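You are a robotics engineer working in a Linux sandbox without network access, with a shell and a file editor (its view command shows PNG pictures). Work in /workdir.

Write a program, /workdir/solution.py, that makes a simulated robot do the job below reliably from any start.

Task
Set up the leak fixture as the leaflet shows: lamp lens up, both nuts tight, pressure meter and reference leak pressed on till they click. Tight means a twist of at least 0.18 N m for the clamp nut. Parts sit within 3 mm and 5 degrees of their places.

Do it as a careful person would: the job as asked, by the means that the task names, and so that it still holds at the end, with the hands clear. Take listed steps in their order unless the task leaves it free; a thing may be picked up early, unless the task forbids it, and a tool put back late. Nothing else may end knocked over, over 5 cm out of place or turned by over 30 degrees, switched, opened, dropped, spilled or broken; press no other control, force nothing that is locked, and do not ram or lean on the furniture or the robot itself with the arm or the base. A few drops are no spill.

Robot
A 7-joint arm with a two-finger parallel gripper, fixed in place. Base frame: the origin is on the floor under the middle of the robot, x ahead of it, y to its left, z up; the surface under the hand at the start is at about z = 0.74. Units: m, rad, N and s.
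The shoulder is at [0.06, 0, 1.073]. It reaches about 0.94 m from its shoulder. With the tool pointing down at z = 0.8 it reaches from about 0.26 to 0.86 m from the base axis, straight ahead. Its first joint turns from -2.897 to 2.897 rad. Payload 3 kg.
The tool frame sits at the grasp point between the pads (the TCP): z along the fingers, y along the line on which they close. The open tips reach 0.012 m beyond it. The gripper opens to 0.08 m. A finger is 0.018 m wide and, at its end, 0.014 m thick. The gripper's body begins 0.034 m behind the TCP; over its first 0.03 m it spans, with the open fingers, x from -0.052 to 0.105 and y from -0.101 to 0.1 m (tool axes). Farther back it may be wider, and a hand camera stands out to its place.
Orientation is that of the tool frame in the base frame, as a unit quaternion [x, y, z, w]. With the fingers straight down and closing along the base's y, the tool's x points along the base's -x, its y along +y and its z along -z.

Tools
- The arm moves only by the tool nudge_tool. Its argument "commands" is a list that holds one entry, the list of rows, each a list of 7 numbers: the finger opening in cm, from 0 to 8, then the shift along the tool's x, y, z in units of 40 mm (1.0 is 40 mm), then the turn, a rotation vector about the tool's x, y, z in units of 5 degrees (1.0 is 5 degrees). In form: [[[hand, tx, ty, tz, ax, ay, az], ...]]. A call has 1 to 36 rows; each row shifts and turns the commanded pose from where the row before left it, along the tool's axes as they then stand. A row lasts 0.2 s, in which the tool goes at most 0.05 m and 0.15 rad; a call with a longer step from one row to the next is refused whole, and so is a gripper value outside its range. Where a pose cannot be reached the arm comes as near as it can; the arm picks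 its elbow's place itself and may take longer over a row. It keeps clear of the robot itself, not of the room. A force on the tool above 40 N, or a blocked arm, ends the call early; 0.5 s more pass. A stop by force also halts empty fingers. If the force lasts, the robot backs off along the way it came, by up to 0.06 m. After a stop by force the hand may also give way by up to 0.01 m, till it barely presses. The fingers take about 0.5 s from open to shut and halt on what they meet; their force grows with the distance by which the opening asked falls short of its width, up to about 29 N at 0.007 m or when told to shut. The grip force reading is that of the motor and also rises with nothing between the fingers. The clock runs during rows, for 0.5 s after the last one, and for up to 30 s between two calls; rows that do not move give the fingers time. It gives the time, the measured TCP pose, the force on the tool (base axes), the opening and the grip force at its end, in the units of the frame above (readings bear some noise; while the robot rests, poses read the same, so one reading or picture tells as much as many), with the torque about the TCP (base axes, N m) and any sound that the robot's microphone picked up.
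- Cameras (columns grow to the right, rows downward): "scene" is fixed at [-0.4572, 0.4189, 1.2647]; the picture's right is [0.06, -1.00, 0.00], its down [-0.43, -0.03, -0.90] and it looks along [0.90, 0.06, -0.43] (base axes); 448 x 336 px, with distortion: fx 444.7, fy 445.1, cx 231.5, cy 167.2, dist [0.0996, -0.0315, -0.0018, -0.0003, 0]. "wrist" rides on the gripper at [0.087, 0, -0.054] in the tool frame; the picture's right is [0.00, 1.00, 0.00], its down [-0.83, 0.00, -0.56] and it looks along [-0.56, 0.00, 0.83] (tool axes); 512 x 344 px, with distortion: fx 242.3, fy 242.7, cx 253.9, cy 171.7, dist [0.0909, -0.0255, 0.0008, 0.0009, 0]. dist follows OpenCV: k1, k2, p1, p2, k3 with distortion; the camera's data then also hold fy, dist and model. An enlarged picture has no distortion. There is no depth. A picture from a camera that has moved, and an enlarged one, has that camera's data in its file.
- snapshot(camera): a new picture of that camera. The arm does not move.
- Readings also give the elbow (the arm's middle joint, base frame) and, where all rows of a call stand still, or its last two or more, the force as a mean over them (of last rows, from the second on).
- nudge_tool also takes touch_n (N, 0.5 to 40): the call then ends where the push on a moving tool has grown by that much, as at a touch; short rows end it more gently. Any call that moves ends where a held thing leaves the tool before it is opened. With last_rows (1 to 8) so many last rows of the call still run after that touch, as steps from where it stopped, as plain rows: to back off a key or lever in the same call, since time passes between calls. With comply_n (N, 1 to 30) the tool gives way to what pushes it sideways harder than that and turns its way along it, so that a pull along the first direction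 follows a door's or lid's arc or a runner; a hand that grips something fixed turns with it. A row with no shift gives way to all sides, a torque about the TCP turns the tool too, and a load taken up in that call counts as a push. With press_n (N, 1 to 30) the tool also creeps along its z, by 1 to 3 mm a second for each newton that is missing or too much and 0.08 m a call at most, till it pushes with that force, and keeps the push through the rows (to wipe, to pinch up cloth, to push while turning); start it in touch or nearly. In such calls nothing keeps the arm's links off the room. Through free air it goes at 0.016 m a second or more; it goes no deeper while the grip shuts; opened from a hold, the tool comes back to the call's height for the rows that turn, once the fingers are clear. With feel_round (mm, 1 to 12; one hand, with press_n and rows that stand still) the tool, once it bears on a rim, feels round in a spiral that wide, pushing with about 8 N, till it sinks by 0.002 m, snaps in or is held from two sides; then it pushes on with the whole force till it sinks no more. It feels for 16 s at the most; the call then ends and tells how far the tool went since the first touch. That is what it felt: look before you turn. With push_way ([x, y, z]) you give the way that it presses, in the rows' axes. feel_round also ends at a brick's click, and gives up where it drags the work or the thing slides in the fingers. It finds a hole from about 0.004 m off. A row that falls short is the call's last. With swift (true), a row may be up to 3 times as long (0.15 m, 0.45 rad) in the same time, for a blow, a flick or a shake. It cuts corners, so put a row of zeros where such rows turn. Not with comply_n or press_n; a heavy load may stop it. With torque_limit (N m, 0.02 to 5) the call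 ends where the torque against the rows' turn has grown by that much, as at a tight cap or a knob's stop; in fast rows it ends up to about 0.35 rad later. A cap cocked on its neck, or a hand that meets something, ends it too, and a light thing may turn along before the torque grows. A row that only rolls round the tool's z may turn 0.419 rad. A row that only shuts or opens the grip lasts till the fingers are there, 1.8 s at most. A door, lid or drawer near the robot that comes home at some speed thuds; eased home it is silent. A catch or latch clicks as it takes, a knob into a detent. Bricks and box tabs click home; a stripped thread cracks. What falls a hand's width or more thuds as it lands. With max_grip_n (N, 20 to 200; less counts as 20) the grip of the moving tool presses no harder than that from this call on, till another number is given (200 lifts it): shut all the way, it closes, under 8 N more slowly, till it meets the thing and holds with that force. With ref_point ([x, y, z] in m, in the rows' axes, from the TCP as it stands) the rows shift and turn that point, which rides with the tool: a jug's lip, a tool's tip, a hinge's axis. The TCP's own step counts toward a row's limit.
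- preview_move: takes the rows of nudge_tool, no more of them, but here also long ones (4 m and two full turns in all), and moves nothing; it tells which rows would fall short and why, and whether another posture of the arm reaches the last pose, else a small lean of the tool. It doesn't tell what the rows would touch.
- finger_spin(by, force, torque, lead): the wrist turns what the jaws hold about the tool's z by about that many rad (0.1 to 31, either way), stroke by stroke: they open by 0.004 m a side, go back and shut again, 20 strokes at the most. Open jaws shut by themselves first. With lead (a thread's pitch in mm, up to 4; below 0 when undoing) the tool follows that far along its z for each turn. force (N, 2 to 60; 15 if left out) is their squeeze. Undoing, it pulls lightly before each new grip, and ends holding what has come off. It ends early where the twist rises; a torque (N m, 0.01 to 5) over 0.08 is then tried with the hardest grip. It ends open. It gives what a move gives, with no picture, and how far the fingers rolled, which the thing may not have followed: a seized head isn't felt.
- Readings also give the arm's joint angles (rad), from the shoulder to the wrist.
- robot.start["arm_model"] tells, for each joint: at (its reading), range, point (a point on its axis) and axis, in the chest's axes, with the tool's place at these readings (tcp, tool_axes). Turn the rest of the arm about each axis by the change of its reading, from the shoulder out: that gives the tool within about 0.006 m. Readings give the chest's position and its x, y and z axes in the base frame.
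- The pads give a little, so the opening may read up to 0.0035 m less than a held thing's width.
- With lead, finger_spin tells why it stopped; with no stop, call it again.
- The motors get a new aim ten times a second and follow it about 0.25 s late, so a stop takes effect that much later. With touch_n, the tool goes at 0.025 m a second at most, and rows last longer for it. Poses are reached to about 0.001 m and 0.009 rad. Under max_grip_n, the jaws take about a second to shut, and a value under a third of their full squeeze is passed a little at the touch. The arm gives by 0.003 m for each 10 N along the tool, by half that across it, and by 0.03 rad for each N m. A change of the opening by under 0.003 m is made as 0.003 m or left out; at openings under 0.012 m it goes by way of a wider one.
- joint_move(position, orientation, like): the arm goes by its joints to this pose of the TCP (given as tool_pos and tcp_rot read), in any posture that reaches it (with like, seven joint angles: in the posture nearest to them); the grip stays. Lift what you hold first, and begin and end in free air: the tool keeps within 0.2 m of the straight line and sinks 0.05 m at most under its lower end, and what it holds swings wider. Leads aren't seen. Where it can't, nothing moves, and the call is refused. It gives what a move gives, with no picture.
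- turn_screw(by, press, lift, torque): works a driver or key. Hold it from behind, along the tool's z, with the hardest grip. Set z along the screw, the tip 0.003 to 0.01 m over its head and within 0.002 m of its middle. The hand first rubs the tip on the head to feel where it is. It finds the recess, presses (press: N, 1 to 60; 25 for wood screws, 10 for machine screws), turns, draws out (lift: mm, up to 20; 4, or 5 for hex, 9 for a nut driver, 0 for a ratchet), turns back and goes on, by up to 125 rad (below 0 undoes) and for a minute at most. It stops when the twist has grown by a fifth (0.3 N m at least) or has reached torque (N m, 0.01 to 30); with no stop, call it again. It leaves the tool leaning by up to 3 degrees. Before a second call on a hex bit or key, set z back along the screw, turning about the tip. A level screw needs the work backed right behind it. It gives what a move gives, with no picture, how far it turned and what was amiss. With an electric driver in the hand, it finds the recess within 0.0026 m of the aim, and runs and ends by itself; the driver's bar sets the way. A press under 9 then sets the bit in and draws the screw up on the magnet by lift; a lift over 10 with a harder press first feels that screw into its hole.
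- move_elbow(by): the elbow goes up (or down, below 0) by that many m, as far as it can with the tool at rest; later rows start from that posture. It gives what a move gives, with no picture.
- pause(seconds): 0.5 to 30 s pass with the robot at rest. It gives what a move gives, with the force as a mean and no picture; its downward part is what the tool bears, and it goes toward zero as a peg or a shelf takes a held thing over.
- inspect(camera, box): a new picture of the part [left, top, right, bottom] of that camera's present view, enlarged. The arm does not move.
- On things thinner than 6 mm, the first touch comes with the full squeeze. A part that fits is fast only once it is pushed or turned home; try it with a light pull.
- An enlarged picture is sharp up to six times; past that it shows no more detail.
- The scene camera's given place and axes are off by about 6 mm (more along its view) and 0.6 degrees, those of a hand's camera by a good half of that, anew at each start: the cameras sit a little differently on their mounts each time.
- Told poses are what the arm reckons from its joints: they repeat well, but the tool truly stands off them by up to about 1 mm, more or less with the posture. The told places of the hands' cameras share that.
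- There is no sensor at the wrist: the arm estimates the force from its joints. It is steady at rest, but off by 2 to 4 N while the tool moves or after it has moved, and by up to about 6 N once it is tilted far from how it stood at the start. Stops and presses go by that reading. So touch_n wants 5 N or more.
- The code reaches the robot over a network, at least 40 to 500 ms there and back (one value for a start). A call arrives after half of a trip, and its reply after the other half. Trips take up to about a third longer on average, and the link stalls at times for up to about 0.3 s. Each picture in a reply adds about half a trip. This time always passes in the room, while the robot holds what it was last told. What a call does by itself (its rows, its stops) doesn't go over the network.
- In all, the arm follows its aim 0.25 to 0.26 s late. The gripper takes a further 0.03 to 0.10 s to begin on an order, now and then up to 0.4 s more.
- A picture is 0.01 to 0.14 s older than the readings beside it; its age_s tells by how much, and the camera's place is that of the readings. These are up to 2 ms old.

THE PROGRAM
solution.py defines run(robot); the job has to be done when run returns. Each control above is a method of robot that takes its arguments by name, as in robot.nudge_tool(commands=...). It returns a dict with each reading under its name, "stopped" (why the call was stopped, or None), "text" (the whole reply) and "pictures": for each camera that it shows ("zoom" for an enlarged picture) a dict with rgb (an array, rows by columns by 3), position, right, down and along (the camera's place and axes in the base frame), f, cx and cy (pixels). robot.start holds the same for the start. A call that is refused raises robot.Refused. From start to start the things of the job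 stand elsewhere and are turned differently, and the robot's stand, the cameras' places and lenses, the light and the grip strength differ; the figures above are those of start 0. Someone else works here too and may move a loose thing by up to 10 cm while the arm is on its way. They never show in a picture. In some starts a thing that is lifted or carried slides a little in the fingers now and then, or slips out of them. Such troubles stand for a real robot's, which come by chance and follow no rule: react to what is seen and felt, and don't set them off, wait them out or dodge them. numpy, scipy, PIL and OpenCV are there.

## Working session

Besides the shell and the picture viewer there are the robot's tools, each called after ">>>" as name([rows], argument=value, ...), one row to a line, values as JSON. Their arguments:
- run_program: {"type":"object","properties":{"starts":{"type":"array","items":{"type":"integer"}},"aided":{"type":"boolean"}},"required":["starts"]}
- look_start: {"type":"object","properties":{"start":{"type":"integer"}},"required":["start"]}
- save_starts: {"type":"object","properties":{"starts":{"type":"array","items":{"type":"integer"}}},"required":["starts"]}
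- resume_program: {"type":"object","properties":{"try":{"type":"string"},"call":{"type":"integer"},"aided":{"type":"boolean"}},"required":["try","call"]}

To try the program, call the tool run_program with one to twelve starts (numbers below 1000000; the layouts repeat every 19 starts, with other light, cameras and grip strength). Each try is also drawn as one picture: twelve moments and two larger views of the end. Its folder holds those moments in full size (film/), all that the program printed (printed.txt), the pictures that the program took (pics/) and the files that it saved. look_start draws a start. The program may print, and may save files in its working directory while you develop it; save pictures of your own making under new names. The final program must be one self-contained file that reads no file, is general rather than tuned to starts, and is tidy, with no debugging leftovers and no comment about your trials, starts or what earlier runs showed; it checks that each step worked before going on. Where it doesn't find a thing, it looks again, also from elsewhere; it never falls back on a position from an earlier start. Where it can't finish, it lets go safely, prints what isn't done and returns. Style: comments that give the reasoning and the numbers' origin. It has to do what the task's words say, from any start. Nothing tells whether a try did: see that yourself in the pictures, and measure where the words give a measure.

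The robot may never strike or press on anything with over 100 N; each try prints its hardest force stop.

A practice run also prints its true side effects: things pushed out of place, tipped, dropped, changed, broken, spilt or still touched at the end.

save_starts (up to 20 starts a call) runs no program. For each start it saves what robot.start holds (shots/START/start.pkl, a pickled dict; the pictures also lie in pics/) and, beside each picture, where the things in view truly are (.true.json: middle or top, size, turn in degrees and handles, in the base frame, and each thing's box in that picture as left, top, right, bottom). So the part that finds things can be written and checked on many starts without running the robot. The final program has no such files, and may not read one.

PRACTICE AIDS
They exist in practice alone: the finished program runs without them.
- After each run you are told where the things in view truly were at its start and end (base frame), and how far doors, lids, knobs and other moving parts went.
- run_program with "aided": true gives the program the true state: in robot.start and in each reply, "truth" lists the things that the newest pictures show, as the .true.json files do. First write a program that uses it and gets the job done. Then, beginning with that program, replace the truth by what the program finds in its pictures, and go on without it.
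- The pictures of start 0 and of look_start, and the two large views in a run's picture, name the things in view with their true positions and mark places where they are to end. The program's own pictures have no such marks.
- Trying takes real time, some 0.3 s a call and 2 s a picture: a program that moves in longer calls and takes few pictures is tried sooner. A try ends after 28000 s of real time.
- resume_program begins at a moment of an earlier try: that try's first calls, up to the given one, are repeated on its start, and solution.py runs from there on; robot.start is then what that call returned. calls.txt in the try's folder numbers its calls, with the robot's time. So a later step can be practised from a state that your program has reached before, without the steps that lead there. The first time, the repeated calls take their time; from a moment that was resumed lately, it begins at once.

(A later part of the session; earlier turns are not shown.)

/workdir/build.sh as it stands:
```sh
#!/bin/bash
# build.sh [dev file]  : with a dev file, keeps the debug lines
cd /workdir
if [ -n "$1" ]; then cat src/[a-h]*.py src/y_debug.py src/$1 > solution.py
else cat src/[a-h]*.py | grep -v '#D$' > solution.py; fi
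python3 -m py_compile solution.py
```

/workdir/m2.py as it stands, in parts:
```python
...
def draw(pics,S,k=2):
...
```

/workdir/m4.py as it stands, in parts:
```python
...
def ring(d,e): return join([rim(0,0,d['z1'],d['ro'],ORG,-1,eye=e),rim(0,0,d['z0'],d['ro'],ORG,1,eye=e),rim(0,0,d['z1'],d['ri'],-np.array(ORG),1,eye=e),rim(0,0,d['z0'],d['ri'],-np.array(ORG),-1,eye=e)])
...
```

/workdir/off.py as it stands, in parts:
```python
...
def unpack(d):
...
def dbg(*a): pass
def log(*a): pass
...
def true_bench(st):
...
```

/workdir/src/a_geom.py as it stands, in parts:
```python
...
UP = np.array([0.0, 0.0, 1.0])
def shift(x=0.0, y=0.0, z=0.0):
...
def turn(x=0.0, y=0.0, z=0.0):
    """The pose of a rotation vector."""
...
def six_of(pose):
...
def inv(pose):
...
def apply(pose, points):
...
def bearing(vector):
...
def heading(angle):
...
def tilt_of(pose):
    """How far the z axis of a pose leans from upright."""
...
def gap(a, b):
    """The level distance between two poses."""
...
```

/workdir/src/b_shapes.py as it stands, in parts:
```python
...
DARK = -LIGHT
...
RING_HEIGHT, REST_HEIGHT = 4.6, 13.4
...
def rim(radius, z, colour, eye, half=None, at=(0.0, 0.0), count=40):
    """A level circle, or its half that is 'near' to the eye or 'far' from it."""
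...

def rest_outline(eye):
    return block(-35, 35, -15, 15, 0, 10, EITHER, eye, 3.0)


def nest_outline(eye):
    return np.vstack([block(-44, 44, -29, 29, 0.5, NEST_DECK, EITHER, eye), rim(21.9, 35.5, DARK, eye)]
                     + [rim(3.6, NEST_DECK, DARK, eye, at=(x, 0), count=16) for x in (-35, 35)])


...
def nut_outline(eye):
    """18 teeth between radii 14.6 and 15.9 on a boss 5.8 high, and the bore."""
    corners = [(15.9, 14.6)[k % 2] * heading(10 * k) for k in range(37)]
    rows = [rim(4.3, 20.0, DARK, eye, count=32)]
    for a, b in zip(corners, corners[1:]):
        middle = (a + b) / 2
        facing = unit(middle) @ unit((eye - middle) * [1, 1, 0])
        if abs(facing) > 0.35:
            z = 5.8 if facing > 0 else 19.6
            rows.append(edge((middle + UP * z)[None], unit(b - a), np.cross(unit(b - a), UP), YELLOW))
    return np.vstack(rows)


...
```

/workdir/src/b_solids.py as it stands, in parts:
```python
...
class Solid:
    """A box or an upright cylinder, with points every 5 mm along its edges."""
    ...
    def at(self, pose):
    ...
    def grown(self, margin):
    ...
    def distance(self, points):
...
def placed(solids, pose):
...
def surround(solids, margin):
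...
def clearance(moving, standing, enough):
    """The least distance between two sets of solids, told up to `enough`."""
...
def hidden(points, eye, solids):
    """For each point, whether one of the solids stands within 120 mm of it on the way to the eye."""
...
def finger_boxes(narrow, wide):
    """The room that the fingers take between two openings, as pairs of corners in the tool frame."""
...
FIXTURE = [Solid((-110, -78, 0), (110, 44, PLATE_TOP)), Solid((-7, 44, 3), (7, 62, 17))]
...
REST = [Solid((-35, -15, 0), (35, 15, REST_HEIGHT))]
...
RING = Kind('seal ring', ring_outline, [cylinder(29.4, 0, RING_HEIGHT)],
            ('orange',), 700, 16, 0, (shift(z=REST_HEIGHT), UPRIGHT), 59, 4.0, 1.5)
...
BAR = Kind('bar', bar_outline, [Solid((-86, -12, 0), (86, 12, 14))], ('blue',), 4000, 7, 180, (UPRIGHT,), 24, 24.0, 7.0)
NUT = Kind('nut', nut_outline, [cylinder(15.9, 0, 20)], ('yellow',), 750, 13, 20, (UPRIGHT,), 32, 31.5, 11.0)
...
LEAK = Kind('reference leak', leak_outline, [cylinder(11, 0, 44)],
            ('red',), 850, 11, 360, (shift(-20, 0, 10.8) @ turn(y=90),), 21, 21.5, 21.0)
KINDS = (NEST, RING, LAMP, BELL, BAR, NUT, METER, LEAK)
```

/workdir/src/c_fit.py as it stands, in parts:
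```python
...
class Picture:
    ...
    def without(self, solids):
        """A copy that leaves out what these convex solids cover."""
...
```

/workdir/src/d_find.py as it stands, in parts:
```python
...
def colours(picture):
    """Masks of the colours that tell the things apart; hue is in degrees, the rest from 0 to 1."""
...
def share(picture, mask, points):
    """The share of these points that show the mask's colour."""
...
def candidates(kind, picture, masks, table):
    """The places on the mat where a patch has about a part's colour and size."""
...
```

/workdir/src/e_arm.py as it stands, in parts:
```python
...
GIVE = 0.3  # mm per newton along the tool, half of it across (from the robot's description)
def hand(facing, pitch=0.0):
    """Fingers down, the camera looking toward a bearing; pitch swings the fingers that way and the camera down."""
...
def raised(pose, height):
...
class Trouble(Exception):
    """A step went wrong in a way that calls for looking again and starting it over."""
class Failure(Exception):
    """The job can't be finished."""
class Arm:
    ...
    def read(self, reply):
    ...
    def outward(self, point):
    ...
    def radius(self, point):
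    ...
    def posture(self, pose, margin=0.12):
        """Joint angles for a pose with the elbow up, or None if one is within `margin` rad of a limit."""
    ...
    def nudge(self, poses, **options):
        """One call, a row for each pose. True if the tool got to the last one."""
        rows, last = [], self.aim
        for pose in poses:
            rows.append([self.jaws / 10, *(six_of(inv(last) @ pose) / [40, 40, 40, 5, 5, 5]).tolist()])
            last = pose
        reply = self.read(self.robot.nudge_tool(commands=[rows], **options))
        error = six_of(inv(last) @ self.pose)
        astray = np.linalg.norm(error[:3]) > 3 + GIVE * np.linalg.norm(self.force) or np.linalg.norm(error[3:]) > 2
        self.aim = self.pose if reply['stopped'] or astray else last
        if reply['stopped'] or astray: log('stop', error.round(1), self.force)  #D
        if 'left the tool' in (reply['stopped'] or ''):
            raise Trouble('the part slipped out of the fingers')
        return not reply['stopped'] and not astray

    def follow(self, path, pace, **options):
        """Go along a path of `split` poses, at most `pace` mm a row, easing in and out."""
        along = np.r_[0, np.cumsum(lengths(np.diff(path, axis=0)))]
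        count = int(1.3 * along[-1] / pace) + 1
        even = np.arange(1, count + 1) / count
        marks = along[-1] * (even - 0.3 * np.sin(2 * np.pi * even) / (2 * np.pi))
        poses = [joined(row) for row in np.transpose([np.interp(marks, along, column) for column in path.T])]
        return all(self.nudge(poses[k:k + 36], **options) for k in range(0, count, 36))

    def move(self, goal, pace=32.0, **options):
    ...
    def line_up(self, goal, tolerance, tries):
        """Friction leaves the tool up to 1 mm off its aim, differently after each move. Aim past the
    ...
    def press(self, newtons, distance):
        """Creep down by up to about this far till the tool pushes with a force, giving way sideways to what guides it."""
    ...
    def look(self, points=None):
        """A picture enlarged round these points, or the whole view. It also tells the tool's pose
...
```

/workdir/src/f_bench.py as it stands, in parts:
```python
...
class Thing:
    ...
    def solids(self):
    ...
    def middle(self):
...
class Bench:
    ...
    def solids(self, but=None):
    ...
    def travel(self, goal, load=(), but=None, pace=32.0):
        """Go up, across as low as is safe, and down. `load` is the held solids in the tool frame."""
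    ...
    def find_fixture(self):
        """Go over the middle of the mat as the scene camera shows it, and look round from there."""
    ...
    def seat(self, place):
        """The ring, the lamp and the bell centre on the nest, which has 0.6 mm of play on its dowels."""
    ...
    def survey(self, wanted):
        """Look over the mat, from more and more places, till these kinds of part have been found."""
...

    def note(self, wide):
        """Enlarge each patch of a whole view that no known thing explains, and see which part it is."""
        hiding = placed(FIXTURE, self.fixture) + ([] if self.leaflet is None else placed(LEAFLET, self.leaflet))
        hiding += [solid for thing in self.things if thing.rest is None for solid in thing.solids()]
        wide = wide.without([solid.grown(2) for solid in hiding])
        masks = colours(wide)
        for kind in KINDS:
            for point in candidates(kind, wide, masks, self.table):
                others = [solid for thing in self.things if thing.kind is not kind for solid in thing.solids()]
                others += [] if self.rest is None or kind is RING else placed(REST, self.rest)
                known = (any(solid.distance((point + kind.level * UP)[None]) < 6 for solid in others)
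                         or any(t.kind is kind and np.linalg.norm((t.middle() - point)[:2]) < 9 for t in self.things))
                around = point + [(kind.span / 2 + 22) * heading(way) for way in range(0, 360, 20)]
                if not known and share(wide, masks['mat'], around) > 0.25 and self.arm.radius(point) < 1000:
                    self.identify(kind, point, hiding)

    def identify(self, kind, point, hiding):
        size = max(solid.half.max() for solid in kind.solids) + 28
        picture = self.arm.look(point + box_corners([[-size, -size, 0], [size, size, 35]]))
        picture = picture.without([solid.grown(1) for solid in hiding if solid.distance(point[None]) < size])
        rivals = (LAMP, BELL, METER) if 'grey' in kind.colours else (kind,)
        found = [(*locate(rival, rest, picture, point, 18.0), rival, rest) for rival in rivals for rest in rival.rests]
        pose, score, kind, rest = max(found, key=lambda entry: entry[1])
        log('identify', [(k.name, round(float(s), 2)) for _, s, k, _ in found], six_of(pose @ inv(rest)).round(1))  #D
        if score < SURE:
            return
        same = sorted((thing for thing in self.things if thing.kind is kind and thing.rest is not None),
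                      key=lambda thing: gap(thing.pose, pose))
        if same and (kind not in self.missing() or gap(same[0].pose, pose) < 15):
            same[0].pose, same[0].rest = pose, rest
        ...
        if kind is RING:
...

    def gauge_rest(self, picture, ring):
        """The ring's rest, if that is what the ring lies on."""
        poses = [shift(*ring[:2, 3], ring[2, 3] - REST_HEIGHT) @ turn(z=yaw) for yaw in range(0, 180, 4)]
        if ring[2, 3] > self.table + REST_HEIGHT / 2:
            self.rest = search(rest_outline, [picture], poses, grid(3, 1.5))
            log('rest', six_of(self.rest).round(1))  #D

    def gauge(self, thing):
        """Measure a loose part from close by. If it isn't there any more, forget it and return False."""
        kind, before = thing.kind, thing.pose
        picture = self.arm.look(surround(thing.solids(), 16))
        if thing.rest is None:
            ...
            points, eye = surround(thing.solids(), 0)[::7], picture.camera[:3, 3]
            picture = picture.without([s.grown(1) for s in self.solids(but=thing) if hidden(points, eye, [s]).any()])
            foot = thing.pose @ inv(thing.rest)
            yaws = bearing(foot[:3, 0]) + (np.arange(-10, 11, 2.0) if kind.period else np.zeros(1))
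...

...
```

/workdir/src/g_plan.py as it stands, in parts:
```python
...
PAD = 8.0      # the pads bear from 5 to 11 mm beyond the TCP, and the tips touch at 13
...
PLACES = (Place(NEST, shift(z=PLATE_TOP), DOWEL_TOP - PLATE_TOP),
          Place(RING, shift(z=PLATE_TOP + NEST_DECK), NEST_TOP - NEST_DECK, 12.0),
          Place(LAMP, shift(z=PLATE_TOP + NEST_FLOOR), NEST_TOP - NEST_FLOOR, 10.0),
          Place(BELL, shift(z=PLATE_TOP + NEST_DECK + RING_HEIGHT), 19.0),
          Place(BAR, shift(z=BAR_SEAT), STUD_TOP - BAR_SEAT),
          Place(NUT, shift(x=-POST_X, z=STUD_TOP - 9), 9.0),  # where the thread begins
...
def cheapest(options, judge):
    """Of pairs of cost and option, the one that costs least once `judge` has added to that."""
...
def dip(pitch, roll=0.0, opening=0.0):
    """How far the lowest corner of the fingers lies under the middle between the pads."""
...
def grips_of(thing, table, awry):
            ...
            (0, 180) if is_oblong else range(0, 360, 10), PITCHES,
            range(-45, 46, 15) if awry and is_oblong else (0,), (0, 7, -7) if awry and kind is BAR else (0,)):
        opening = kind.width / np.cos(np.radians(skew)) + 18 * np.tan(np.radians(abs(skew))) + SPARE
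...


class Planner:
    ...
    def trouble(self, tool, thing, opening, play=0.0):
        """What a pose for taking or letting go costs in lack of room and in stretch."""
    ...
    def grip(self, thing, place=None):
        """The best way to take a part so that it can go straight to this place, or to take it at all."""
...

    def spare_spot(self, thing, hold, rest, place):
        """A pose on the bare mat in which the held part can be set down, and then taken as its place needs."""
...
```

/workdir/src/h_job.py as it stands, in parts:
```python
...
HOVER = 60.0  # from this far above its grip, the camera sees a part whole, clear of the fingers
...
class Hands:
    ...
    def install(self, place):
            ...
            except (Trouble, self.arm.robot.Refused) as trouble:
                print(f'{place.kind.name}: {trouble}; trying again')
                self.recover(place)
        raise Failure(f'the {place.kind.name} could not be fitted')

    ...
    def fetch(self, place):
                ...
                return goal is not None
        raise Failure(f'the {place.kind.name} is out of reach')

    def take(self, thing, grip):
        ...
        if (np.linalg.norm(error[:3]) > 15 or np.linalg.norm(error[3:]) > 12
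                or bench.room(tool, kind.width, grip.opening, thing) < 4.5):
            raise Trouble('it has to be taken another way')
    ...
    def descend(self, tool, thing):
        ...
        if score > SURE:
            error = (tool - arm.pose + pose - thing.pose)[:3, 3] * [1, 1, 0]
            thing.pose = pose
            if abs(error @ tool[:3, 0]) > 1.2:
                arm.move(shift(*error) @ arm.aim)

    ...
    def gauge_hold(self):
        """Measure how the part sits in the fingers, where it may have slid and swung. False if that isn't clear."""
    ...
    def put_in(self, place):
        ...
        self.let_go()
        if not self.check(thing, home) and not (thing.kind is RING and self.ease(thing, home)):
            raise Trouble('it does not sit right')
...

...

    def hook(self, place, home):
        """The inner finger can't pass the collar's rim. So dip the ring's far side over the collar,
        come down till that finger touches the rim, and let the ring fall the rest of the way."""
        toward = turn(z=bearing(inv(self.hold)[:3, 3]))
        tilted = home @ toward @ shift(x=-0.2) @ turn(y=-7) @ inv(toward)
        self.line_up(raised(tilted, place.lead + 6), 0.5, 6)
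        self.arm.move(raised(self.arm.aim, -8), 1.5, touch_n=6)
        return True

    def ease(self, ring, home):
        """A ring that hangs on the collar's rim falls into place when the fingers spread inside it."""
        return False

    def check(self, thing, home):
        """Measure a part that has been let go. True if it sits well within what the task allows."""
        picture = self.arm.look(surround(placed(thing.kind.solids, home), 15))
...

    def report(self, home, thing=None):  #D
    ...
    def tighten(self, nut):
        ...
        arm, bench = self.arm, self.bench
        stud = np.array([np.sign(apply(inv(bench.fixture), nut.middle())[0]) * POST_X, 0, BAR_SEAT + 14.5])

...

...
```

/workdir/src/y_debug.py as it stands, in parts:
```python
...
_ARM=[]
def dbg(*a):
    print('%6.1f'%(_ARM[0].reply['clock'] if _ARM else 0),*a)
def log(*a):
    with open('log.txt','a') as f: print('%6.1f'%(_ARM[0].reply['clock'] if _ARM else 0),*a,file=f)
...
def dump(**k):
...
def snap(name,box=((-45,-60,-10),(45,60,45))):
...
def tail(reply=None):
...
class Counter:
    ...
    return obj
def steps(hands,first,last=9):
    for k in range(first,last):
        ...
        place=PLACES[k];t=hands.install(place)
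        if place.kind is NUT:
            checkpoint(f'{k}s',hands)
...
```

```bash
cd /workdir
python3 - <<'E'
s=open('src/b_shapes.py').read()
a=s.index("def rest_outline");b=s.index("def nest_outline");s=s[:a]+s[b:]
s=s.replace("between radii 14.6 and 15.9 on a boss 5.8 high","between radii 14.8 and 16.1 on a boss 6.4 high").replace("(15.9, 14.6)","(16.14, 14.84)").replace("rim(4.3, 20.0, DARK","rim(4.23, 19.72, DARK").replace("z = 5.8 if facing > 0 else 19.6","z = 6.4 if facing > 0 else 19.35")
open('src/b_shapes.py','w').write(s)

s=open('src/e_arm.py').read()
a=s.index("        error = six_of(inv(last) @ self.pose)");b=s.index("    def follow(")
s=s[:a]+'''        # The commanded pose is not told, and stops and presses shift it. Where the tool is farther
        # from its aim than friction and load explain, take the aim to be where the tool is.
        error = six_of(inv(last) @ self.pose)
        off, askew = np.linalg.norm(error[:3]) - GIVE * np.linalg.norm(self.force), np.linalg.norm(error[3:])
        self.aim = self.pose if reply['stopped'] or off > 1.2 or askew > 1.2 else last
        if self.aim is not last: log('stop', error.round(1), self.force)  #D
        if 'left the tool' in (reply['stopped'] or ''):
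            raise Trouble('it slipped out of the fingers')
        return not reply['stopped'] and off < 8 and askew < 4

'''+s[b:]
open('src/e_arm.py','w').write(s)

s=open('src/f_bench.py').read()
a=s.index("    def note(");b=s.index("    def identify(")
s=s[:a]+'''    def note(self, wide):
        """Enlarge each patch of a whole view that no known thing explains, and see which part it is."""
        tried = []
        for kind in KINDS:
            view = wide.without([solid.grown(4) for solid in self.solids() if kind is not RING or not self.is_rest(solid)])
            masks = colours(view)
            for point in candidates(kind, view, masks, self.table):
                around = point + [(kind.span / 2 + 22) * heading(way) for way in range(0, 360, 20)]
                if (share(view, masks['mat'], around) > 0.25 and self.arm.radius(point) < 950
                        and not any(np.linalg.norm(point - other) < 15 for other in tried)):
                    self.identify(kind, point)
                    tried += [point] if 'grey' in kind.colours else []

    def is_rest(self, solid):
        return self.rest is not None and gap(solid.pose, self.rest) < 1e-6 and solid.rounding == 0

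'''+s[b:]
s=s.replace("    def identify(self, kind, point, hiding):","    def identify(self, kind, point):")
s=s.replace("""        picture = picture.without([solid.grown(1) for solid in hiding if solid.distance(point[None]) < size])
""","""        hiding = placed(FIXTURE, self.fixture) + [s for thing in self.things if thing.rest is None for s in thing.solids()]
        picture = picture.without([solid.grown(1) for solid in hiding if solid.distance(point[None]) < size])
""")
a=s.index("    def gauge_rest(");b=s.index("    def gauge(self")
s=s[:a]+'''    def gauge_rest(self, picture, ring):
        """A ring that lies high is on its rest, which shows as a block that hides the mat."""
        foot = shift(*ring[:2, 3], ring[2, 3] - REST_HEIGHT)
        if ring[2, 3] > self.table + REST_HEIGHT / 2 and (self.rest is None or not 6 < gap(self.rest, ring) < 20):
            points, covered = surround(REST, -1), ~colours(picture)['mat']
            poses = [foot @ turn(z=yaw) for yaw in range(0, 180, 2)]
            shares = np.array([share(picture, covered, apply(pose, points)) for pose in poses])
            self.rest = poses[gaussian_filter1d(shares, 2.0, mode='wrap').argmax()]
            log('rest', six_of(self.rest).round(1), shares.max().round(2))  #D

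'''+s[b:]
s=s.replace("for s in self.solids(but=thing) if hidden(points, eye, [s]).any()])","for s in self.solids(but=thing)\n                                       if hidden(points, eye, [s]).any() and not (kind is RING and self.is_rest(s))])")
open('src/f_bench.py','w').write(s)

s=open('src/h_job.py').read()
s=s.replace("BAR_SEAT + 14.5","BAR_SEAT + 15.2")
s=s.replace("""            error = (tool - arm.pose + pose - thing.pose)[:3, 3] * [1, 1, 0]
            thing.pose = pose
            if abs(error @ tool[:3, 0]) > 1.2:
""","""            error = (tool - arm.pose + pose - thing.pose)[:3, 3]
            thing.pose = pose
            if abs(error @ tool[:3, 0]) > 1.5 or abs(error[2]) > 1.2:
""")
s=s.replace("""bench.room(tool, kind.width, grip.opening, thing) < 4.5""","""bench.room(tool, kind.width, grip.opening, thing, 6.0 * (kind is RING)) < 4""")
a=s.index("    def hook(");b=s.index("    def check(")
s=s[:a]+'''    def hook(self, place, home):
        """The inner finger can't pass the collar's rim. So dip the ring's far side over the collar, come down till
        that finger touches the rim, draw the far side snug, and let the ring fall the rest of the way."""
        arm, toward = self.arm, turn(z=bearing((inv(self.hold) @ shift(z=PAD))[:3, 3]))
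        lowest = min(Solid(*box).at(inv(self.hold)).points()[:, 2].min() for box in finger_boxes(4, 4)) - 1
        tilt = 4.0 - lowest  # a degree lowers the far side by a millimetre: it goes 4 mm under the fingertips
        tilted = home @ toward @ shift(x=-1.5) @ turn(y=-tilt) @ inv(toward)
        self.line_up(raised(tilted, place.lead + tilt / 2 + 2.5), 0.7, 5)
        arm.move(raised(arm.aim, -9), 1.5, touch_n=6)
        arm.move(raised(shift(*2.7 * (home @ toward)[:3, 0]) @ arm.pose, 0.5), 1.0)
        self.gauge_hold()  #D
        dbg('hook', round(tilt, 1), self.report(home))  #D
        return True

'''+s[b:]
s=s.replace(" and not (thing.kind is RING and self.ease(thing, home))","")
s=s.replace("""        raise Failure(f'the {place.kind.name} is out of reach')
""","""        self.draw_near(things[0], place)
        return False

    def draw_near(self, thing, place):
        \"\"\"No grip reaches the part: press the shut fingertips on its top and draw it over the mat.\"\"\"
        arm, bench = self.arm, self.bench
        tool, way = self.planner.draw(thing, place)
        arm.jaws, planned = 0.0, thing.pose
        bench.travel(raised(tool, HOVER))
        bench.note(arm.look())
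        if not bench.gauge(thing) or gap(thing.pose, planned) > 10:
            raise Trouble('it is not where it was')
        arm.move(raised(thing.pose @ inv(planned) @ tool, 6), 12.0)
        arm.press(8, 6)
        snap('drag0')  #D
        arm.nudge([shift(*part * way) @ arm.aim for part in np.linspace(0, 1, 21)[1:]], press_n=8,
                  push_way=(-UP @ arm.aim[:3, :3]).tolist())
        snap('drag1')  #D
        dbg('drawn', way.round(), arm.force, tail())  #D
        arm.aim = arm.pose
        arm.move(raised(arm.pose, HOVER), 12.0)
        thing.pose = shift(*way) @ thing.pose
        bench.gauge(thing)
""")
open('src/h_job.py','w').write(s)

s=open('src/g_plan.py').read()
s=s.replace("""            range(-45, 46, 15) if awry and is_oblong else (0,), (0, 7, -7) if awry and kind is BAR else (0,)):""","""            range(-30, 31, 15) if awry and is_oblong else (0,), (0,)):""")
s=s.replace("range(-30, 31, 15) if awry","range(-45, 46, 15) if awry and kind is LEAK else range(-30, 31, 15) if awry")
s=s.replace("    def spare_spot(",'''    def draw(self, thing, place):
        """A pose with the shut fingertips on a part's top, and the shift that brings the part within reach."""
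        out, others = self.arm.outward(thing.middle()), self.bench.solids(but=thing)
        top = np.r_[thing.middle()[:2], surround(thing.solids(), 0)[:, 2].max()] - 3 * heading(out)
        tools = [shift(*top + dip(pitch) * UP) @ hand(out + 180 * (pitch < 0) + aside, pitch) @ shift(z=-PAD)
                 for pitch in (25, -35, -45) for aside in (0, 15, -15)]
        tool = cheapest([(0, tool) for tool in tools], lambda tool: self.trouble(tool, thing, 0.0))[0]

        def judge(way):
            room = min(clearance(placed(thing.solids(), shift(*part * way)), others, 30.0) for part in (0.33, 0.67, 1))
            return 30 - room + self.trouble(shift(*way) @ tool, thing, 0.0) if room > 4 else np.inf

        ways = [-length * heading(out + aside) for length in (40, 60, 80, 100) for aside in range(-45, 46, 15)]
        way = None if tool is None else cheapest([(self.arm.radius(top + way) / 2, way) for way in ways], judge)[0]
        if way is None:
            raise Failure(f'the {thing.kind.name} is out of reach')
        return tool, way

    def spare_spot(''')
open('src/g_plan.py','w').write(s)
E
cat > t3.py <<'E'
exec(open('/workdir/off.py').read())
for run,idx,tr in (('031_start0',(2,65,67,69),67),('031_start3',(3,62),69)):
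    Fs=pickle.load(open(f'runs/{run}/log.pkl','rb'))['fits']
    for i in idx:
        b=Bench(None);b.gauge_rest(unpack(Fs[i]['p']),Fs[i]['pose']);print(six_of(b.rest)[5].round(),tr,end=' | ')
print()
for st in (18,16,13,5,1):
    b=true_bench(st);pl=Planner(b)
    for place in PLACES[:4]:
        t=[t for t in b.things if t.kind is place.kind][0];t.pose=b.seat(place);t.fitted=True
    t=[t for t in b.things if t.kind is BAR][0]
    for k in range(3):
        g,c=pl.grip(t,PLACES[4]);g2,c2=pl.grip(t);print(st,round(b.arm.radius(t.middle())),g and (g.family,round(c)),g2 and (g2.family,g2.skew,round(c2)))
        if g or g2: break
        tool,way=pl.draw(t,None);print('  draw',b.arm.posture(tool)[3].round(2),tilt_of(tool).round(),way.round());t.pose=shift(*way)@t.pose
E
python3 t3.py
cat > src/z_dev.py <<'E'


def run(robot):
    robot=Counter(robot)
    try:
        arm = Arm(robot);bench = Bench(arm);hands = Hands(bench)
        bench.find_fixture();bench.survey(KINDS)
        steps(hands,0,spin=False)
    finally: dump()
E
python3 - <<'E'
s=open('/workdir/src/y_debug.py').read()
s=s.replace("def steps(hands,first,last=9):","def steps(hands,first,last=9,spin=True):").replace("if place.kind is NUT:","if place.kind is NUT and spin:")
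open('/workdir/src/y_debug.py','w').write(s)
E
./build.sh z_dev.py
```

```text
68.0 67 | 68.0 67 | 68.0 67 | 68.0 67 | 70.0 69 | 68.0 69 | 
18 873 None None
  draw 0.59 155.0 [-79. -12.  -0.]
18 796 ((15, 180), 20) ((15, 180), 0, 12)
16 847 None None
  draw 1.01 155.0 [-34. -94.  -0.]
16 780 ((0, 0), 18) ((0, 0), 0, 10)
13 862 None ((25, 0), 30, 32)
5 831 None ((25, 180), -30, 35)
1 667 None ((15, 0), 15, 21)
```

```bash
cd /workdir; python3 - <<'E'
s=open('/workdir/src/y_debug.py').read()
s=s.replace("""    print('%6.1f'%(_ARM[0].reply['clock'] if _ARM else 0),*a)
""","""    with open('dbg.txt','a') as f: print('%6.1f'%(_ARM[0].reply['clock'] if _ARM else 0),*a,file=f)
    log(*a)
""",1)
open('/workdir/src/y_debug.py','w').write(s)
s=open('/workdir/src/h_job.py').read()
s=s.replace("""trying again')
""","""trying again')
                dbg('TROUBLE', trouble)  #D
""")
open('/workdir/src/h_job.py','w').write(s)
E
cat > src/z_dev.py <<'E'


def run(robot):
    robot=Counter(robot)
    try:
        arm = Arm(robot);bench = Bench(arm);hands = Hands(bench)
        bench.find_fixture();bench.survey(KINDS)
        steps(hands,0,spin=False)
    except Failure as f: print('FAILURE',f)
    finally: dump()
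E
./build.sh z_dev.py
```

```text
(no output)
```

>>> run_program(starts=[18,1,12,7,13,0])

```text
start 18: the program ran to its end; ended at 345 s after 285 calls; force stops 0; side effects: none; picture: runs/032_start18/film.png
truly, at the start (base frame, m): nylon nest middle [0.413, 0.63, 0.758], turned -141.0 degrees; seal ring middle [0.362, 0.726, 0.755], turned 169.0 degrees; deck lamp middle [0.534, 0.578, 0.757], turned -4.0 degrees; test bell middle [0.344, 0.492, 0.755], turned -43.0 degrees; clamp bar middle [0.86, 0.35, 0.747], turned 129.0 degrees; pressure meter middle [0.692, 0.468, 0.759], turned 31.0 degrees; reference leak middle [0.709, 0.188, 0.751], turned 24.0 degrees; clamp nut middle [0.53, 0.126, 0.75], turned -129.0 degrees; clamp nut middle [0.826, 0.22, 0.75], turned -48.0 degrees
truly, at the end (base frame, m): nylon nest middle [0.577, 0.435, 0.778], turned 135.0 degrees; seal ring middle [0.577, 0.436, 0.788], turned 96.0 degrees; deck lamp middle [0.576, 0.435, 0.792], turned -45.0 degrees; test bell middle [0.576, 0.435, 0.806], turned -96.0 degrees; clamp bar middle [0.576, 0.435, 0.829], turned 135.0 degrees; pressure meter middle [0.483, 0.454, 0.789], turned 18.0 degrees; reference leak middle [0.709, 0.188, 0.751], turned 24.0 degrees; clamp nut middle [0.527, 0.484, 0.853], turned -97.0 degrees; clamp nut middle [0.626, 0.385, 0.853], turned -47.0 degrees
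nest: the fingers did not shut on it; trying again
nest: it has to be taken another way; trying again
pressure meter: it does not sit right; trying again
pressure meter: it sits badly in the fingers; trying again
FAILURE the pressure meter was not found

start 1: the program ran to its end; ended at 582 s after 307 calls; force stops 0; side effects: none; picture: runs/032_start1/film.png
truly, at the start (base frame, m): nylon nest middle [0.365, 0.572, 0.758], turned -93.0 degrees; seal ring middle [0.214, 0.558, 0.755], turned 172.0 degrees; deck lamp middle [0.383, 0.462, 0.757], turned -45.0 degrees; test bell middle [0.455, 0.7, 0.755], turned -66.0 degrees; clamp bar middle [0.66, 0.292, 0.747], turned 33.0 degrees; pressure meter middle [0.715, 0.448, 0.759], turned 133.0 degrees; reference leak middle [0.773, 0.263, 0.751], turned 22.0 degrees; clamp nut middle [0.912, 0.25, 0.75], turned -119.0 degrees; clamp nut middle [0.831, 0.242, 0.75], turned 118.0 degrees
truly, at the end (base frame, m): nylon nest middle [0.576, 0.435, 0.778], turned -45.0 degrees; seal ring middle [0.575, 0.436, 0.788], turned 90.0 degrees; deck lamp middle [0.575, 0.436, 0.792], turned -98.0 degrees; test bell middle [0.576, 0.436, 0.806], turned -143.0 degrees; clamp bar middle [0.576, 0.435, 0.829], turned -45.0 degrees; pressure meter middle [0.483, 0.455, 0.788], turned 111.0 degrees; reference leak middle [0.725, 0.214, 0.75], turned -117.0 degrees; clamp nut middle [0.626, 0.385, 0.853], turned 27.0 degrees; clamp nut middle [0.527, 0.484, 0.853], turned 144.0 degrees; leaflet middle [0.834, 0.617, 0.873], turned -52.0 degrees
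pressure meter: the fingers did not shut on it; trying again
pressure meter: it is not where it was; trying again
reference leak: it is not where it was; trying again
reference leak: it is not where it was; trying again
reference leak: it is not where it was; trying again
reference leak: it is not where it was; trying again
reference leak: it is not where it was; trying again
reference leak: it is not where it was; trying again
reference leak: it is not where it was; trying again
FAILURE the reference leak could not be fitted

start 12: the program ran to its end; ended at 275 s after 156 calls; force stops 0; side effects: none; picture: runs/032_start12/film.png
truly, at the start (base frame, m): nylon nest middle [0.237, 0.509, 0.758], turned -103.0 degrees; seal ring middle [0.303, 0.826, 0.755], turned 138.0 degrees; deck lamp middle [0.416, 0.324, 0.757], turned 111.0 degrees; test bell middle [0.332, 0.619, 0.755], turned 64.0 degrees; clamp bar middle [0.672, 0.335, 0.747], turned 130.0 degrees; pressure meter middle [0.754, 0.398, 0.759], turned 131.0 degrees; reference leak middle [0.699, 0.512, 0.751], turned -12.0 degrees; clamp nut middle [0.627, 0.282, 0.75], turned 141.0 degrees; clamp nut middle [0.688, 0.436, 0.75], turned 68.0 degrees
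truly, at the end (base frame, m): nylon nest middle [0.506, 0.505, 0.778], turned -45.0 degrees; seal ring middle [0.305, 0.818, 0.755], turned 141.0 degrees; deck lamp middle [0.416, 0.324, 0.757], turned 111.0 degrees; test bell middle [0.332, 0.619, 0.755], turned 64.0 degrees; pressure meter middle [0.754, 0.398, 0.759], turned 131.0 degrees; clamp nut middle [0.688, 0.436, 0.75], turned 68.0 degrees; seal rest middle [0.302, 0.827, 0.746], turned 47.0 degrees; leaflet middle [0.696, 0.775, 0.873], turned -51.0 degrees; parts bin middle [0.35, 1.128, 0.79], turned -45.0 degrees
seal ring: it does not sit right; trying again
seal ring: the fingers did not shut on it; trying again
seal ring: the fingers did not shut on it; trying again
seal ring: the fingers did not shut on it; trying again
seal ring: the fingers did not shut on it; trying again
seal ring: the fingers did not shut on it; trying again
seal ring: the fingers did not shut on it; trying again
seal ring: the fingers did not shut on it; trying again
FAILURE the seal ring could not be fitted

start 7: the program ran to its end; ended at 408 s after 329 calls; force stops 0; side effects: none; picture: runs/032_start7/film.png
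truly, at the start (base frame, m): nylon nest middle [0.598, 0.676, 0.758], turned -37.0 degrees; seal ring middle [0.339, 0.506, 0.755], turned 125.0 degrees; deck lamp middle [0.411, 0.395, 0.757], turned 3.0 degrees; test bell middle [0.471, 0.495, 0.755], turned 176.0 degrees; clamp bar middle [0.822, 0.123, 0.747], turned -108.0 degrees; pressure meter middle [0.669, 0.43, 0.759], turned -41.0 degrees; reference leak middle [0.551, 0.164, 0.751], turned -172.0 degrees; clamp nut middle [0.573, 0.514, 0.75], turned 106.0 degrees; clamp nut middle [0.719, 0.171, 0.75], turned -2.0 degrees
truly, at the end (base frame, m): nylon nest middle [0.647, 0.364, 0.778], turned -45.0 degrees; seal ring middle [0.647, 0.365, 0.788], turned 96.0 degrees; deck lamp middle [0.648, 0.364, 0.792], turned -40.0 degrees; test bell middle [0.646, 0.365, 0.806], turned 36.0 degrees; clamp bar middle [0.648, 0.364, 0.829], turned 135.0 degrees; pressure meter middle [0.554, 0.384, 0.788], turned 74.0 degrees; reference leak middle [0.667, 0.271, 0.79], turned -49.0 degrees; clamp nut middle [0.697, 0.315, 0.853], turned 64.0 degrees; clamp nut middle [0.598, 0.414, 0.853], turned 35.0 degrees; leaflet middle [0.882, 0.566, 0.873], turned -47.0 degrees; seal rest middle [0.339, 0.506, 0.746], turned 35.0 degrees
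bell: it does not sit right; trying again
bell: it does not go home; trying again

start 13: the program ran to its end; ended at 350 s after 263 calls; force stops 0; side effects: none; picture: runs/032_start13/film.png
truly, at the start (base frame, m): nylon nest middle [0.385, 0.378, 0.758], turned -163.0 degrees; seal ring middle [0.183, 0.633, 0.755], turned 170.0 degrees; deck lamp middle [0.402, 0.602, 0.757], turned -60.0 degrees; test bell middle [0.34, 0.773, 0.755], turned 47.0 degrees; clamp bar middle [0.848, 0.348, 0.747], turned -24.0 degrees; pressure meter middle [0.762, 0.151, 0.759], turned -147.0 degrees; reference leak middle [0.555, 0.137, 0.751], turned 177.0 degrees; clamp nut middle [0.428, 0.249, 0.75], turned -179.0 degrees; clamp nut middle [0.679, 0.195, 0.75], turned -75.0 degrees; seal rest middle [0.183, 0.633, 0.746], turned 80.0 degrees
truly, at the end (base frame, m): nylon nest middle [0.541, 0.47, 0.778], turned 135.0 degrees; seal ring middle [0.542, 0.471, 0.788], turned -180.0 degrees; deck lamp middle [0.541, 0.47, 0.792], turned -125.0 degrees; test bell middle [0.54, 0.471, 0.806], turned -38.0 degrees; clamp bar middle [0.542, 0.47, 0.829], turned 135.0 degrees; pressure meter middle [0.448, 0.49, 0.788], turned 24.0 degrees; reference leak middle [0.561, 0.377, 0.79], turned -42.0 degrees; clamp nut middle [0.491, 0.52, 0.853], turned -161.0 degrees; clamp nut middle [0.59, 0.421, 0.853], turned -53.0 degrees; leaflet middle [0.681, 0.681, 0.873], turned -35.0 degrees
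nest: it is not where it was; trying again
reference leak: it has to be taken another way; trying again

start 0: the program ran to its end; ended at 371 s after 294 calls; force stops 0; side effects: none; picture: runs/032_start0/film.png
truly, at the start (base frame, m): nylon nest middle [0.302, 0.602, 0.758], turned 61.0 degrees; seal ring middle [0.233, 0.748, 0.755], turned 157.0 degrees; deck lamp middle [0.132, 0.661, 0.757], turned 36.0 degrees; test bell middle [0.455, 0.704, 0.755], turned -133.0 degrees; clamp bar middle [0.805, 0.28, 0.747], turned 77.0 degrees; pressure meter middle [0.607, 0.147, 0.759], turned 138.0 degrees; reference leak middle [0.595, 0.336, 0.751], turned 59.0 degrees; clamp nut middle [0.644, 0.577, 0.75], turned 132.0 degrees; clamp nut middle [0.697, 0.521, 0.75], turned -71.0 degrees; seal rest middle [0.233, 0.748, 0.746], turned 67.0 degrees
truly, at the end (base frame, m): nylon nest middle [0.506, 0.506, 0.778], turned -45.0 degrees; seal ring middle [0.506, 0.506, 0.788], turned 168.0 degrees; deck lamp middle [0.506, 0.505, 0.792], turned 39.0 degrees; test bell middle [0.505, 0.506, 0.806], turned 165.0 degrees; clamp bar middle [0.506, 0.505, 0.829], turned 135.0 degrees; pressure meter middle [0.412, 0.525, 0.788], turned -59.0 degrees; reference leak middle [0.525, 0.412, 0.79], turned -64.0 degrees; clamp nut middle [0.555, 0.456, 0.853], turned 108.0 degrees; clamp nut middle [0.456, 0.555, 0.853], turned -60.0 degrees; leaflet middle [0.669, 0.776, 0.873], turned -44.0 degrees
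reference leak: it does not go home; trying again
```

```bash
cd /workdir; for d in runs/032*; do echo $d $(ls -l --time-style=full-iso $d/cp_0.pkl $d/log.txt | awk '{print $7}' | cut -c1-8); done
```

```text
runs/032_start0 05:21:11 05:33:02
runs/032_start1 05:21:17 05:36:23
runs/032_start12 05:21:17 05:27:16
runs/032_start13 05:21:15 05:31:21
runs/032_start18 05:21:32 05:31:08
runs/032_start7 05:21:38 05:33:56
```

```bash
cd /workdir; c(){ cut -c1-130 | sed 's/  */ /g;s/\[ /[/g;s/\. / /g' ; }; echo == 18; grep -v "fixture\|closed" runs/032_start18/dbg.txt | c; grep "closed" runs/032_start18/dbg.txt | head -2; echo == 12; grep -v fixture runs/032_start12/dbg.txt | c | head -24
```

```text
== 18
 17.8 plan nest True (0, 40) 0 2 r 721
 24.6 gauge nest [0.8 0.2 -0.3 0 0 0.1] 0.95
 30.8 TROUBLE the fingers did not shut on it
 32.6 plan nest True (0, 40) 0 2 r 721
 33.6 gauge nest [0.1 0 -0.1 0 0 -0 ] 0.88
 33.6 TROUBLE it has to be taken another way
 36.1 plan nest True (15, 20) 0 13 r 808
 39.6 gauge nest [0.2 -0.2 0 0 0 0.1] 0.84
 59.2 hold unclear 0.58
 59.2 in [-0.1 0.6 0.2 0.1 0 0.1] [-0.6 -2.9 10.6]
 62.9 PLACED nest [-0.4 -0.2 0.1 -0.1 0.1 0.1] 0.88
 62.9 plan seal ring True (1, 0, 0, 12.0) 0.0 11 r 785
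 71.8 gauge seal ring [0.6 1 -0.7 0 0 0 ] 0.99
 93.6 hook 7.2 [-0.7 0.4 11.4 7.6 -0.2 -0.2]
 96.8 PLACED seal ring [0.4 0.3 0.4 -0 -0.1 -0 ] 0.98
 96.8 plan lamp True (0, 0) 0 3 r 746
 99.8 gauge lamp [1 0.6 -0.2 0 0 0 ] 1.0
 116.9 in [1 0.8 1.1 -0.1 -0 -0.2] [-3.1 -1.4 11.1]
 120.7 PLACED lamp [-0.4 0.4 0.6 0 -0.2 -0 ] 1.0
 120.7 plan bell True (0, 0) 0 6 r 567
 125.3 gauge bell [0.7 0.5 0.5 0 0 0 ] 1.0
 142.4 in [1.4 0.7 1.3 0.1 -0.8 0.3] [-2.1 -1.9 10.7]
 146.2 PLACED bell [0.9 0.6 0.9 -0.1 -0.7 0.3] 0.91
 150.5 gauge bar [-0.5 0.1 1 0 0 0.2] 1.0
 159.4 drawn [-79 -12 -0.] [1.2 -1.2 -0.4] 
 161.4 gauge bar [-4.8 -12.9 -0.4 0 0 -7.5] 0.38
 164.3 plan bar False (15, 180) 15 25 r 817
 169.2 gauge bar [-0.7 -0.3 -0.2 0 0 -0 ] 0.99
 189.6 gauge bar [0 -0.8 0.4 0 0 -0 ] 1.0
 189.6 plan bar True (0, 180) 0 10 r 640
 191.1 gauge bar [0.3 0.1 -0.4 0 0 -0 ] 1.0
 210.2 in [-0.8 0.2 0.5 0.1 -0 -0.1] [-1.5 -2.3 11.2]
 213.8 PLACED bar [-0.7 -0.3 0.5 -0.3 -0.4 -0.2] 0.95
 213.8 plan nut True (0, 0) 0 0 r 487
 217.8 gauge nut [0.3 0.4 0.1 0 0 -0.1] 1.0
 234.6 in [-0.1 0 0.3 0.1 -0.1 -0.4] [-2.5 -4 8.9]
 238.4 PLACED nut [-0 0.2 0.1 0.1 0.3 -0.3] 1.0
 238.4 plan nut True (15, 0) 0 5 r 796
 243.1 gauge nut [0.5 -0.4 0.4 0 0 -0.2] 1.0
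 258.9 in [-0.4 0.4 -0.2 0 -0.5 0.6] [-4 -1.7 9.3]
 262.8 PLACED nut [0 0.2 -0.1 -0 -0 1.8] 1.0
 262.8 plan pressure meter True (-15, 0) 0 22 r 786
 272.1 gauge pressure meter [0 -0.5 -1.3 0 0 0 ] 0.82
 284.2 hold unclear 0.64
 288.4 in [-1.9 -0.2 2.4 0.3 0.8 -0.2] [-3.8 -2 11.6]
 290.3 pressed [-3.7 -3.7 24.2] True
 294.2 PLACED pressure meter [-2.1 0.5 3.4 1.1 1.2 -0.3] 0.82
 294.2 TROUBLE it does not sit right
 296.1 plan pressure meter True (-15, 0) 0 12 r 621
 298.9 gauge pressure meter [0.8 -0 1 -0.2 -0.4 0 ] 0.82
 305.4 hold unclear 0.64
 305.4 TROUBLE it sits badly in the fingers
  29.7 closed 0.0 29.2 [-0.4 -0.6  0.7]
  45.0 closed 49.3 36.6 [-0.8 -0.9  0.9]
== 12
 24.5 plan nest True (0, 140) 0 2 r 535
 32.8 gauge nest [4.5 2.1 1 0 0 0.7] 0.92
 40.5 closed 49.0 44.1 [-0.3 -2.3 0.5]
 56.1 in [-0.1 -0.6 0.3 0.1 0.4 -0.2] [-2.4 -4.5 11.3]
 61.1 PLACED nest [-1 0 0.3 0.1 0.3 -0.1] 0.91
 61.1 plan seal ring True (-1, 0, 12, 12.0) 0.0 24 r 856
 72.1 gauge seal ring [0.3 5.5 2 0 0 0 ] 0.95
 87.4 closed 0.8 0.1 [1 0.4 -1.3]
 96.2 hold unclear 0.0
 105.0 hold unclear 0.0
 105.0 hook -1.3 [0.5 -1.8 5.1 1.2 -0.1 -0 ]
 109.7 PLACED seal ring [0 0 0 -0 0 0.] 0.0
 109.7 TROUBLE it does not sit right
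 115.0 plan seal ring True (-1, 15, 12, 12.0) 0.0 16 r 849
 125.5 gauge seal ring [1 4.8 2.1 0 0 0 ] 0.93
 136.9 closed 0.0 29.1 [0.8 -0.3 -1.2]
 138.0 TROUBLE the fingers did not shut on it
 140.1 plan seal ring True (-1, 15, 12, 12.0) 0.0 18 r 854
 147.0 gauge seal ring [0.1 -0.1 -0 0 0 0 ] 0.93
 158.7 closed 0.0 25.5 [0.6 -1 0 ]
 160.0 TROUBLE the fingers did not shut on it
 162.1 plan seal ring True (-1, 15, 12, 12.0) 0.0 18 r 854
 169.0 gauge seal ring [-0.2 0.4 0.1 0 0 0 ] 0.94
 180.6 closed 0.0 26.3 [0.6 -1.9 0 ]
```

```bash
cd /workdir; c(){ cut -c1-130 | sed 's/  */ /g;s/\[ /[/g;s/\. / /g' ; }; echo == 1; grep -v "fixture\|gauge.*\(0.9.*\|1.0\)$" runs/032_start1/dbg.txt | c | head -52 | tail -42; echo == 7;  grep -E "plan|TROU|bell|hook| in |PLACED" runs/032_start7/dbg.txt | c
```

```text
== 1
 138.1 in [0 0.4 3 -0.1 -0 -0.3] [-1.5 -1 10.9]
 143.4 PLACED lamp [-0.8 0.2 0.8 -0.1 -0 0 ] 1.0
 143.4 plan bell True (15, 0) 0 12 r 803
 159.0 closed 57.0 37.9 [0.2 -0.8 0.6]
 174.6 in [0.8 1 1.7 0 -1.3 -0.4] [-0.3 -3.7 10.6]
 180.0 PLACED bell [-0.3 0.9 1.2 -0.1 -1 -0 ] 0.94
 180.0 plan bar False (15, 0) 30 30 r 667
 192.9 closed 23.5 37.8 [0.2 0.3 1 ]
 209.0 plan bar True (0, 0) 0 10 r 559
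 218.8 closed 23.5 37.7 [1 -0.6 1.4]
 233.5 in [-0.4 0.7 0.6 0.4 0.1 0.2] [-1.6 -1.3 11.3]
 238.8 PLACED bar [-0.3 -0.2 0.6 0.1 -0.4 0.2] 0.95
 238.8 plan nut True (15, 0) 0 5 r 807
 253.3 closed 30.8 38.0 [1.2 0.7 1.7]
 269.7 in [-0.6 0.1 0.3 -0.2 -0.4 0.6] [-2.2 -4 8.6]
 274.7 PLACED nut [-0.2 0.2 -0.1 -0.2 -0.1 0.8] 1.0
 274.7 plan nut True (-35, 0) 0 30 r 886
 291.8 closed 30.6 37.9 [1.6 -1.3 -1.7]
 315.2 in [0.3 -0.2 -1.3 -0.1 -0 -0.5] [-2.2 -0.8 7 ]
 320.4 PLACED nut [0.1 -0.1 -1.5 0.1 -0.1 -0.1] 1.0
 320.4 plan pressure meter True (-15, 0) 0 17 r 793
 341.3 closed 0.0 29.5 [0.2 -1.9 0.8]
 342.6 TROUBLE the fingers did not shut on it
 344.7 plan pressure meter True (-15, 0) 0 17 r 792
 348.1 gauge pressure meter [-8 2 -1.2 0 0 0 ] 0.0
 348.1 TROUBLE it is not where it was
 358.2 plan pressure meter True (-15, 0) 0 13 r 792
 368.9 gauge pressure meter [-0.2 -1.8 -1.4 0 0 0 ] 0.85
 376.8 closed 37.0 38.5 [-0.1 -0.5 0.9]
 392.3 in [-2 -0.2 2.4 0.3 1.4 0.1] [-1.5 -2.9 12.1]
 395.0 pressed [-2.2 -5.1 24.8] True
 399.9 PLACED pressure meter [0.1 -0.2 1.1 -0.4 -0.6 -0 ] 0.8
 399.9 plan reference leak False (0, 0) 0 0 r 759
 418.2 closed 20.9 38.5 [-0.1 0.5 1.9]
 443.3 plan reference leak True (25, 180) 0 17 r 699
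 454.8 gauge reference leak [-1.9 -0.3 -1 -0 -0 0 ] 0.0
 454.8 TROUBLE it is not where it was
 464.3 plan reference leak True (25, 180) 0 17 r 698
 474.7 TROUBLE it is not where it was
 485.3 plan reference leak True (25, 180) 0 17 r 698
 495.9 TROUBLE it is not where it was
 505.9 plan reference leak True (25, 180) 0 17 r 698
== 7
 17.6 plan nest False (25, 90) 0 13 r 863
 47.2 plan nest True (0, 40) 0 2 r 700
 72.1 in [-0.2 0.6 0.3 -0.1 0.1 -0 ] [-1.3 0.4 10.2]
 76.6 PLACED nest [-0.4 0.6 0.3 -0.1 -0.1 -0 ] 0.92
 76.6 plan seal ring True (1, 0, 0, 12.0) 0.0 10 r 577
 108.5 hook 6.7 [-0.5 0.8 11.6 7 -0.3 -0.2]
 112.2 PLACED seal ring [-0.7 0.5 0.7 0.1 -0.2 -0 ] 0.98
 112.2 plan lamp True (0, 0) 0 3 r 529
 134.0 in [1.1 -0.1 2 -0.4 -0.7 0.1] [-0.8 -0.9 10.5]
 137.7 PLACED lamp [-0.9 -0.4 0.5 0 -0 -0 ] 1.0
 137.7 plan bell True (0, 0) 0 6 r 643
 142.3 gauge bell [0.8 -1.1 0.4 0 0 0 ] 0.99
 159.7 in [1.1 -0.1 1.2 -0 -1.3 -0.1] [-1 -0.4 11.8]
 163.6 PLACED bell [0.7 -2.5 0.9 -0.1 -0.5 0 ] 0.92
 163.6 TROUBLE it does not sit right
 165.7 plan bell True (0, 0) 0 13 r 690
 172.3 gauge bell [-0.5 -1.7 -0.1 -0.8 0.5 0 ] 0.92
 193.4 in [-2.1 -1.4 8.7 -0.6 10.8 -0.2] [-0.5 -0.3 10.2]
 200.9 in [2.2 -1 7.5 -0.4 -0.1 -0 ] [0.1 0.7 10.9]
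 207.7 in [0.7 -0.2 5.9 -0.6 2.8 0.1] [-0.1 -2 11.3]
 207.7 TROUBLE it does not go home
 218.8 gauge bell [-3.2 1.8 0.8 0 0 0 ] 1.0
 218.8 plan bell True (0, 0) 0 6 r 544
 221.7 gauge bell [-0.2 0.2 -0 0 0 -0 ] 0.99
 241.3 in [0.8 0.1 1 -0.1 -1.4 -0.1] [-3.8 -1.8 11.4]
 245.2 PLACED bell [0.4 0.1 0.7 -0.1 -0.7 -0.2] 0.92
 245.2 plan bar True (0, 0) 0 10 r 771
 269.7 in [0.6 0.9 0.7 1.6 -0.4 0.1] [-0.1 0.1 10.5]
 274.2 PLACED bar [0.7 0.4 0.3 0.6 -0.4 -0 ] 0.92
 274.2 plan nut True (0, 0) 0 0 r 681
 294.2 in [-0.3 0 0.3 0.1 -0.1 0.4] [0.3 -2.3 9.2]
 298.0 PLACED nut [0 0.3 -0.1 -0 0.2 0.2] 1.0
 298.0 plan nut True (0, 0) 0 1 r 725
 317.3 in [-0.1 0.1 -0.1 0.2 -0.2 1.4] [-3.9 -2.2 8.9]
 321.0 PLACED nut [0.1 0.1 -0.4 0.1 0.1 1.4] 1.0
 321.0 plan pressure meter True (-15, 0) 0 24 r 746
 351.1 in [-2.3 -0.4 2.5 0.1 1.3 -0.2] [-0.5 -1.7 11.8]
 357.7 PLACED pressure meter [-0.2 -0.8 1.1 -1.1 0.2 0 ] 0.88
 357.7 plan reference leak True (25, 180) 0 14 r 518
 391.4 in [0.2 0.3 4.2 0.2 -0.5 0.1] [-2.9 0.2 10.7]
 399.8 in [0.5 0.5 2.5 -0.1 -0.9 0 ] [0.1 3.8 11.2]
 408.0 PLACED reference leak [-0.5 -0.2 1.6 0.1 0.8 -0 ] 0.92
```

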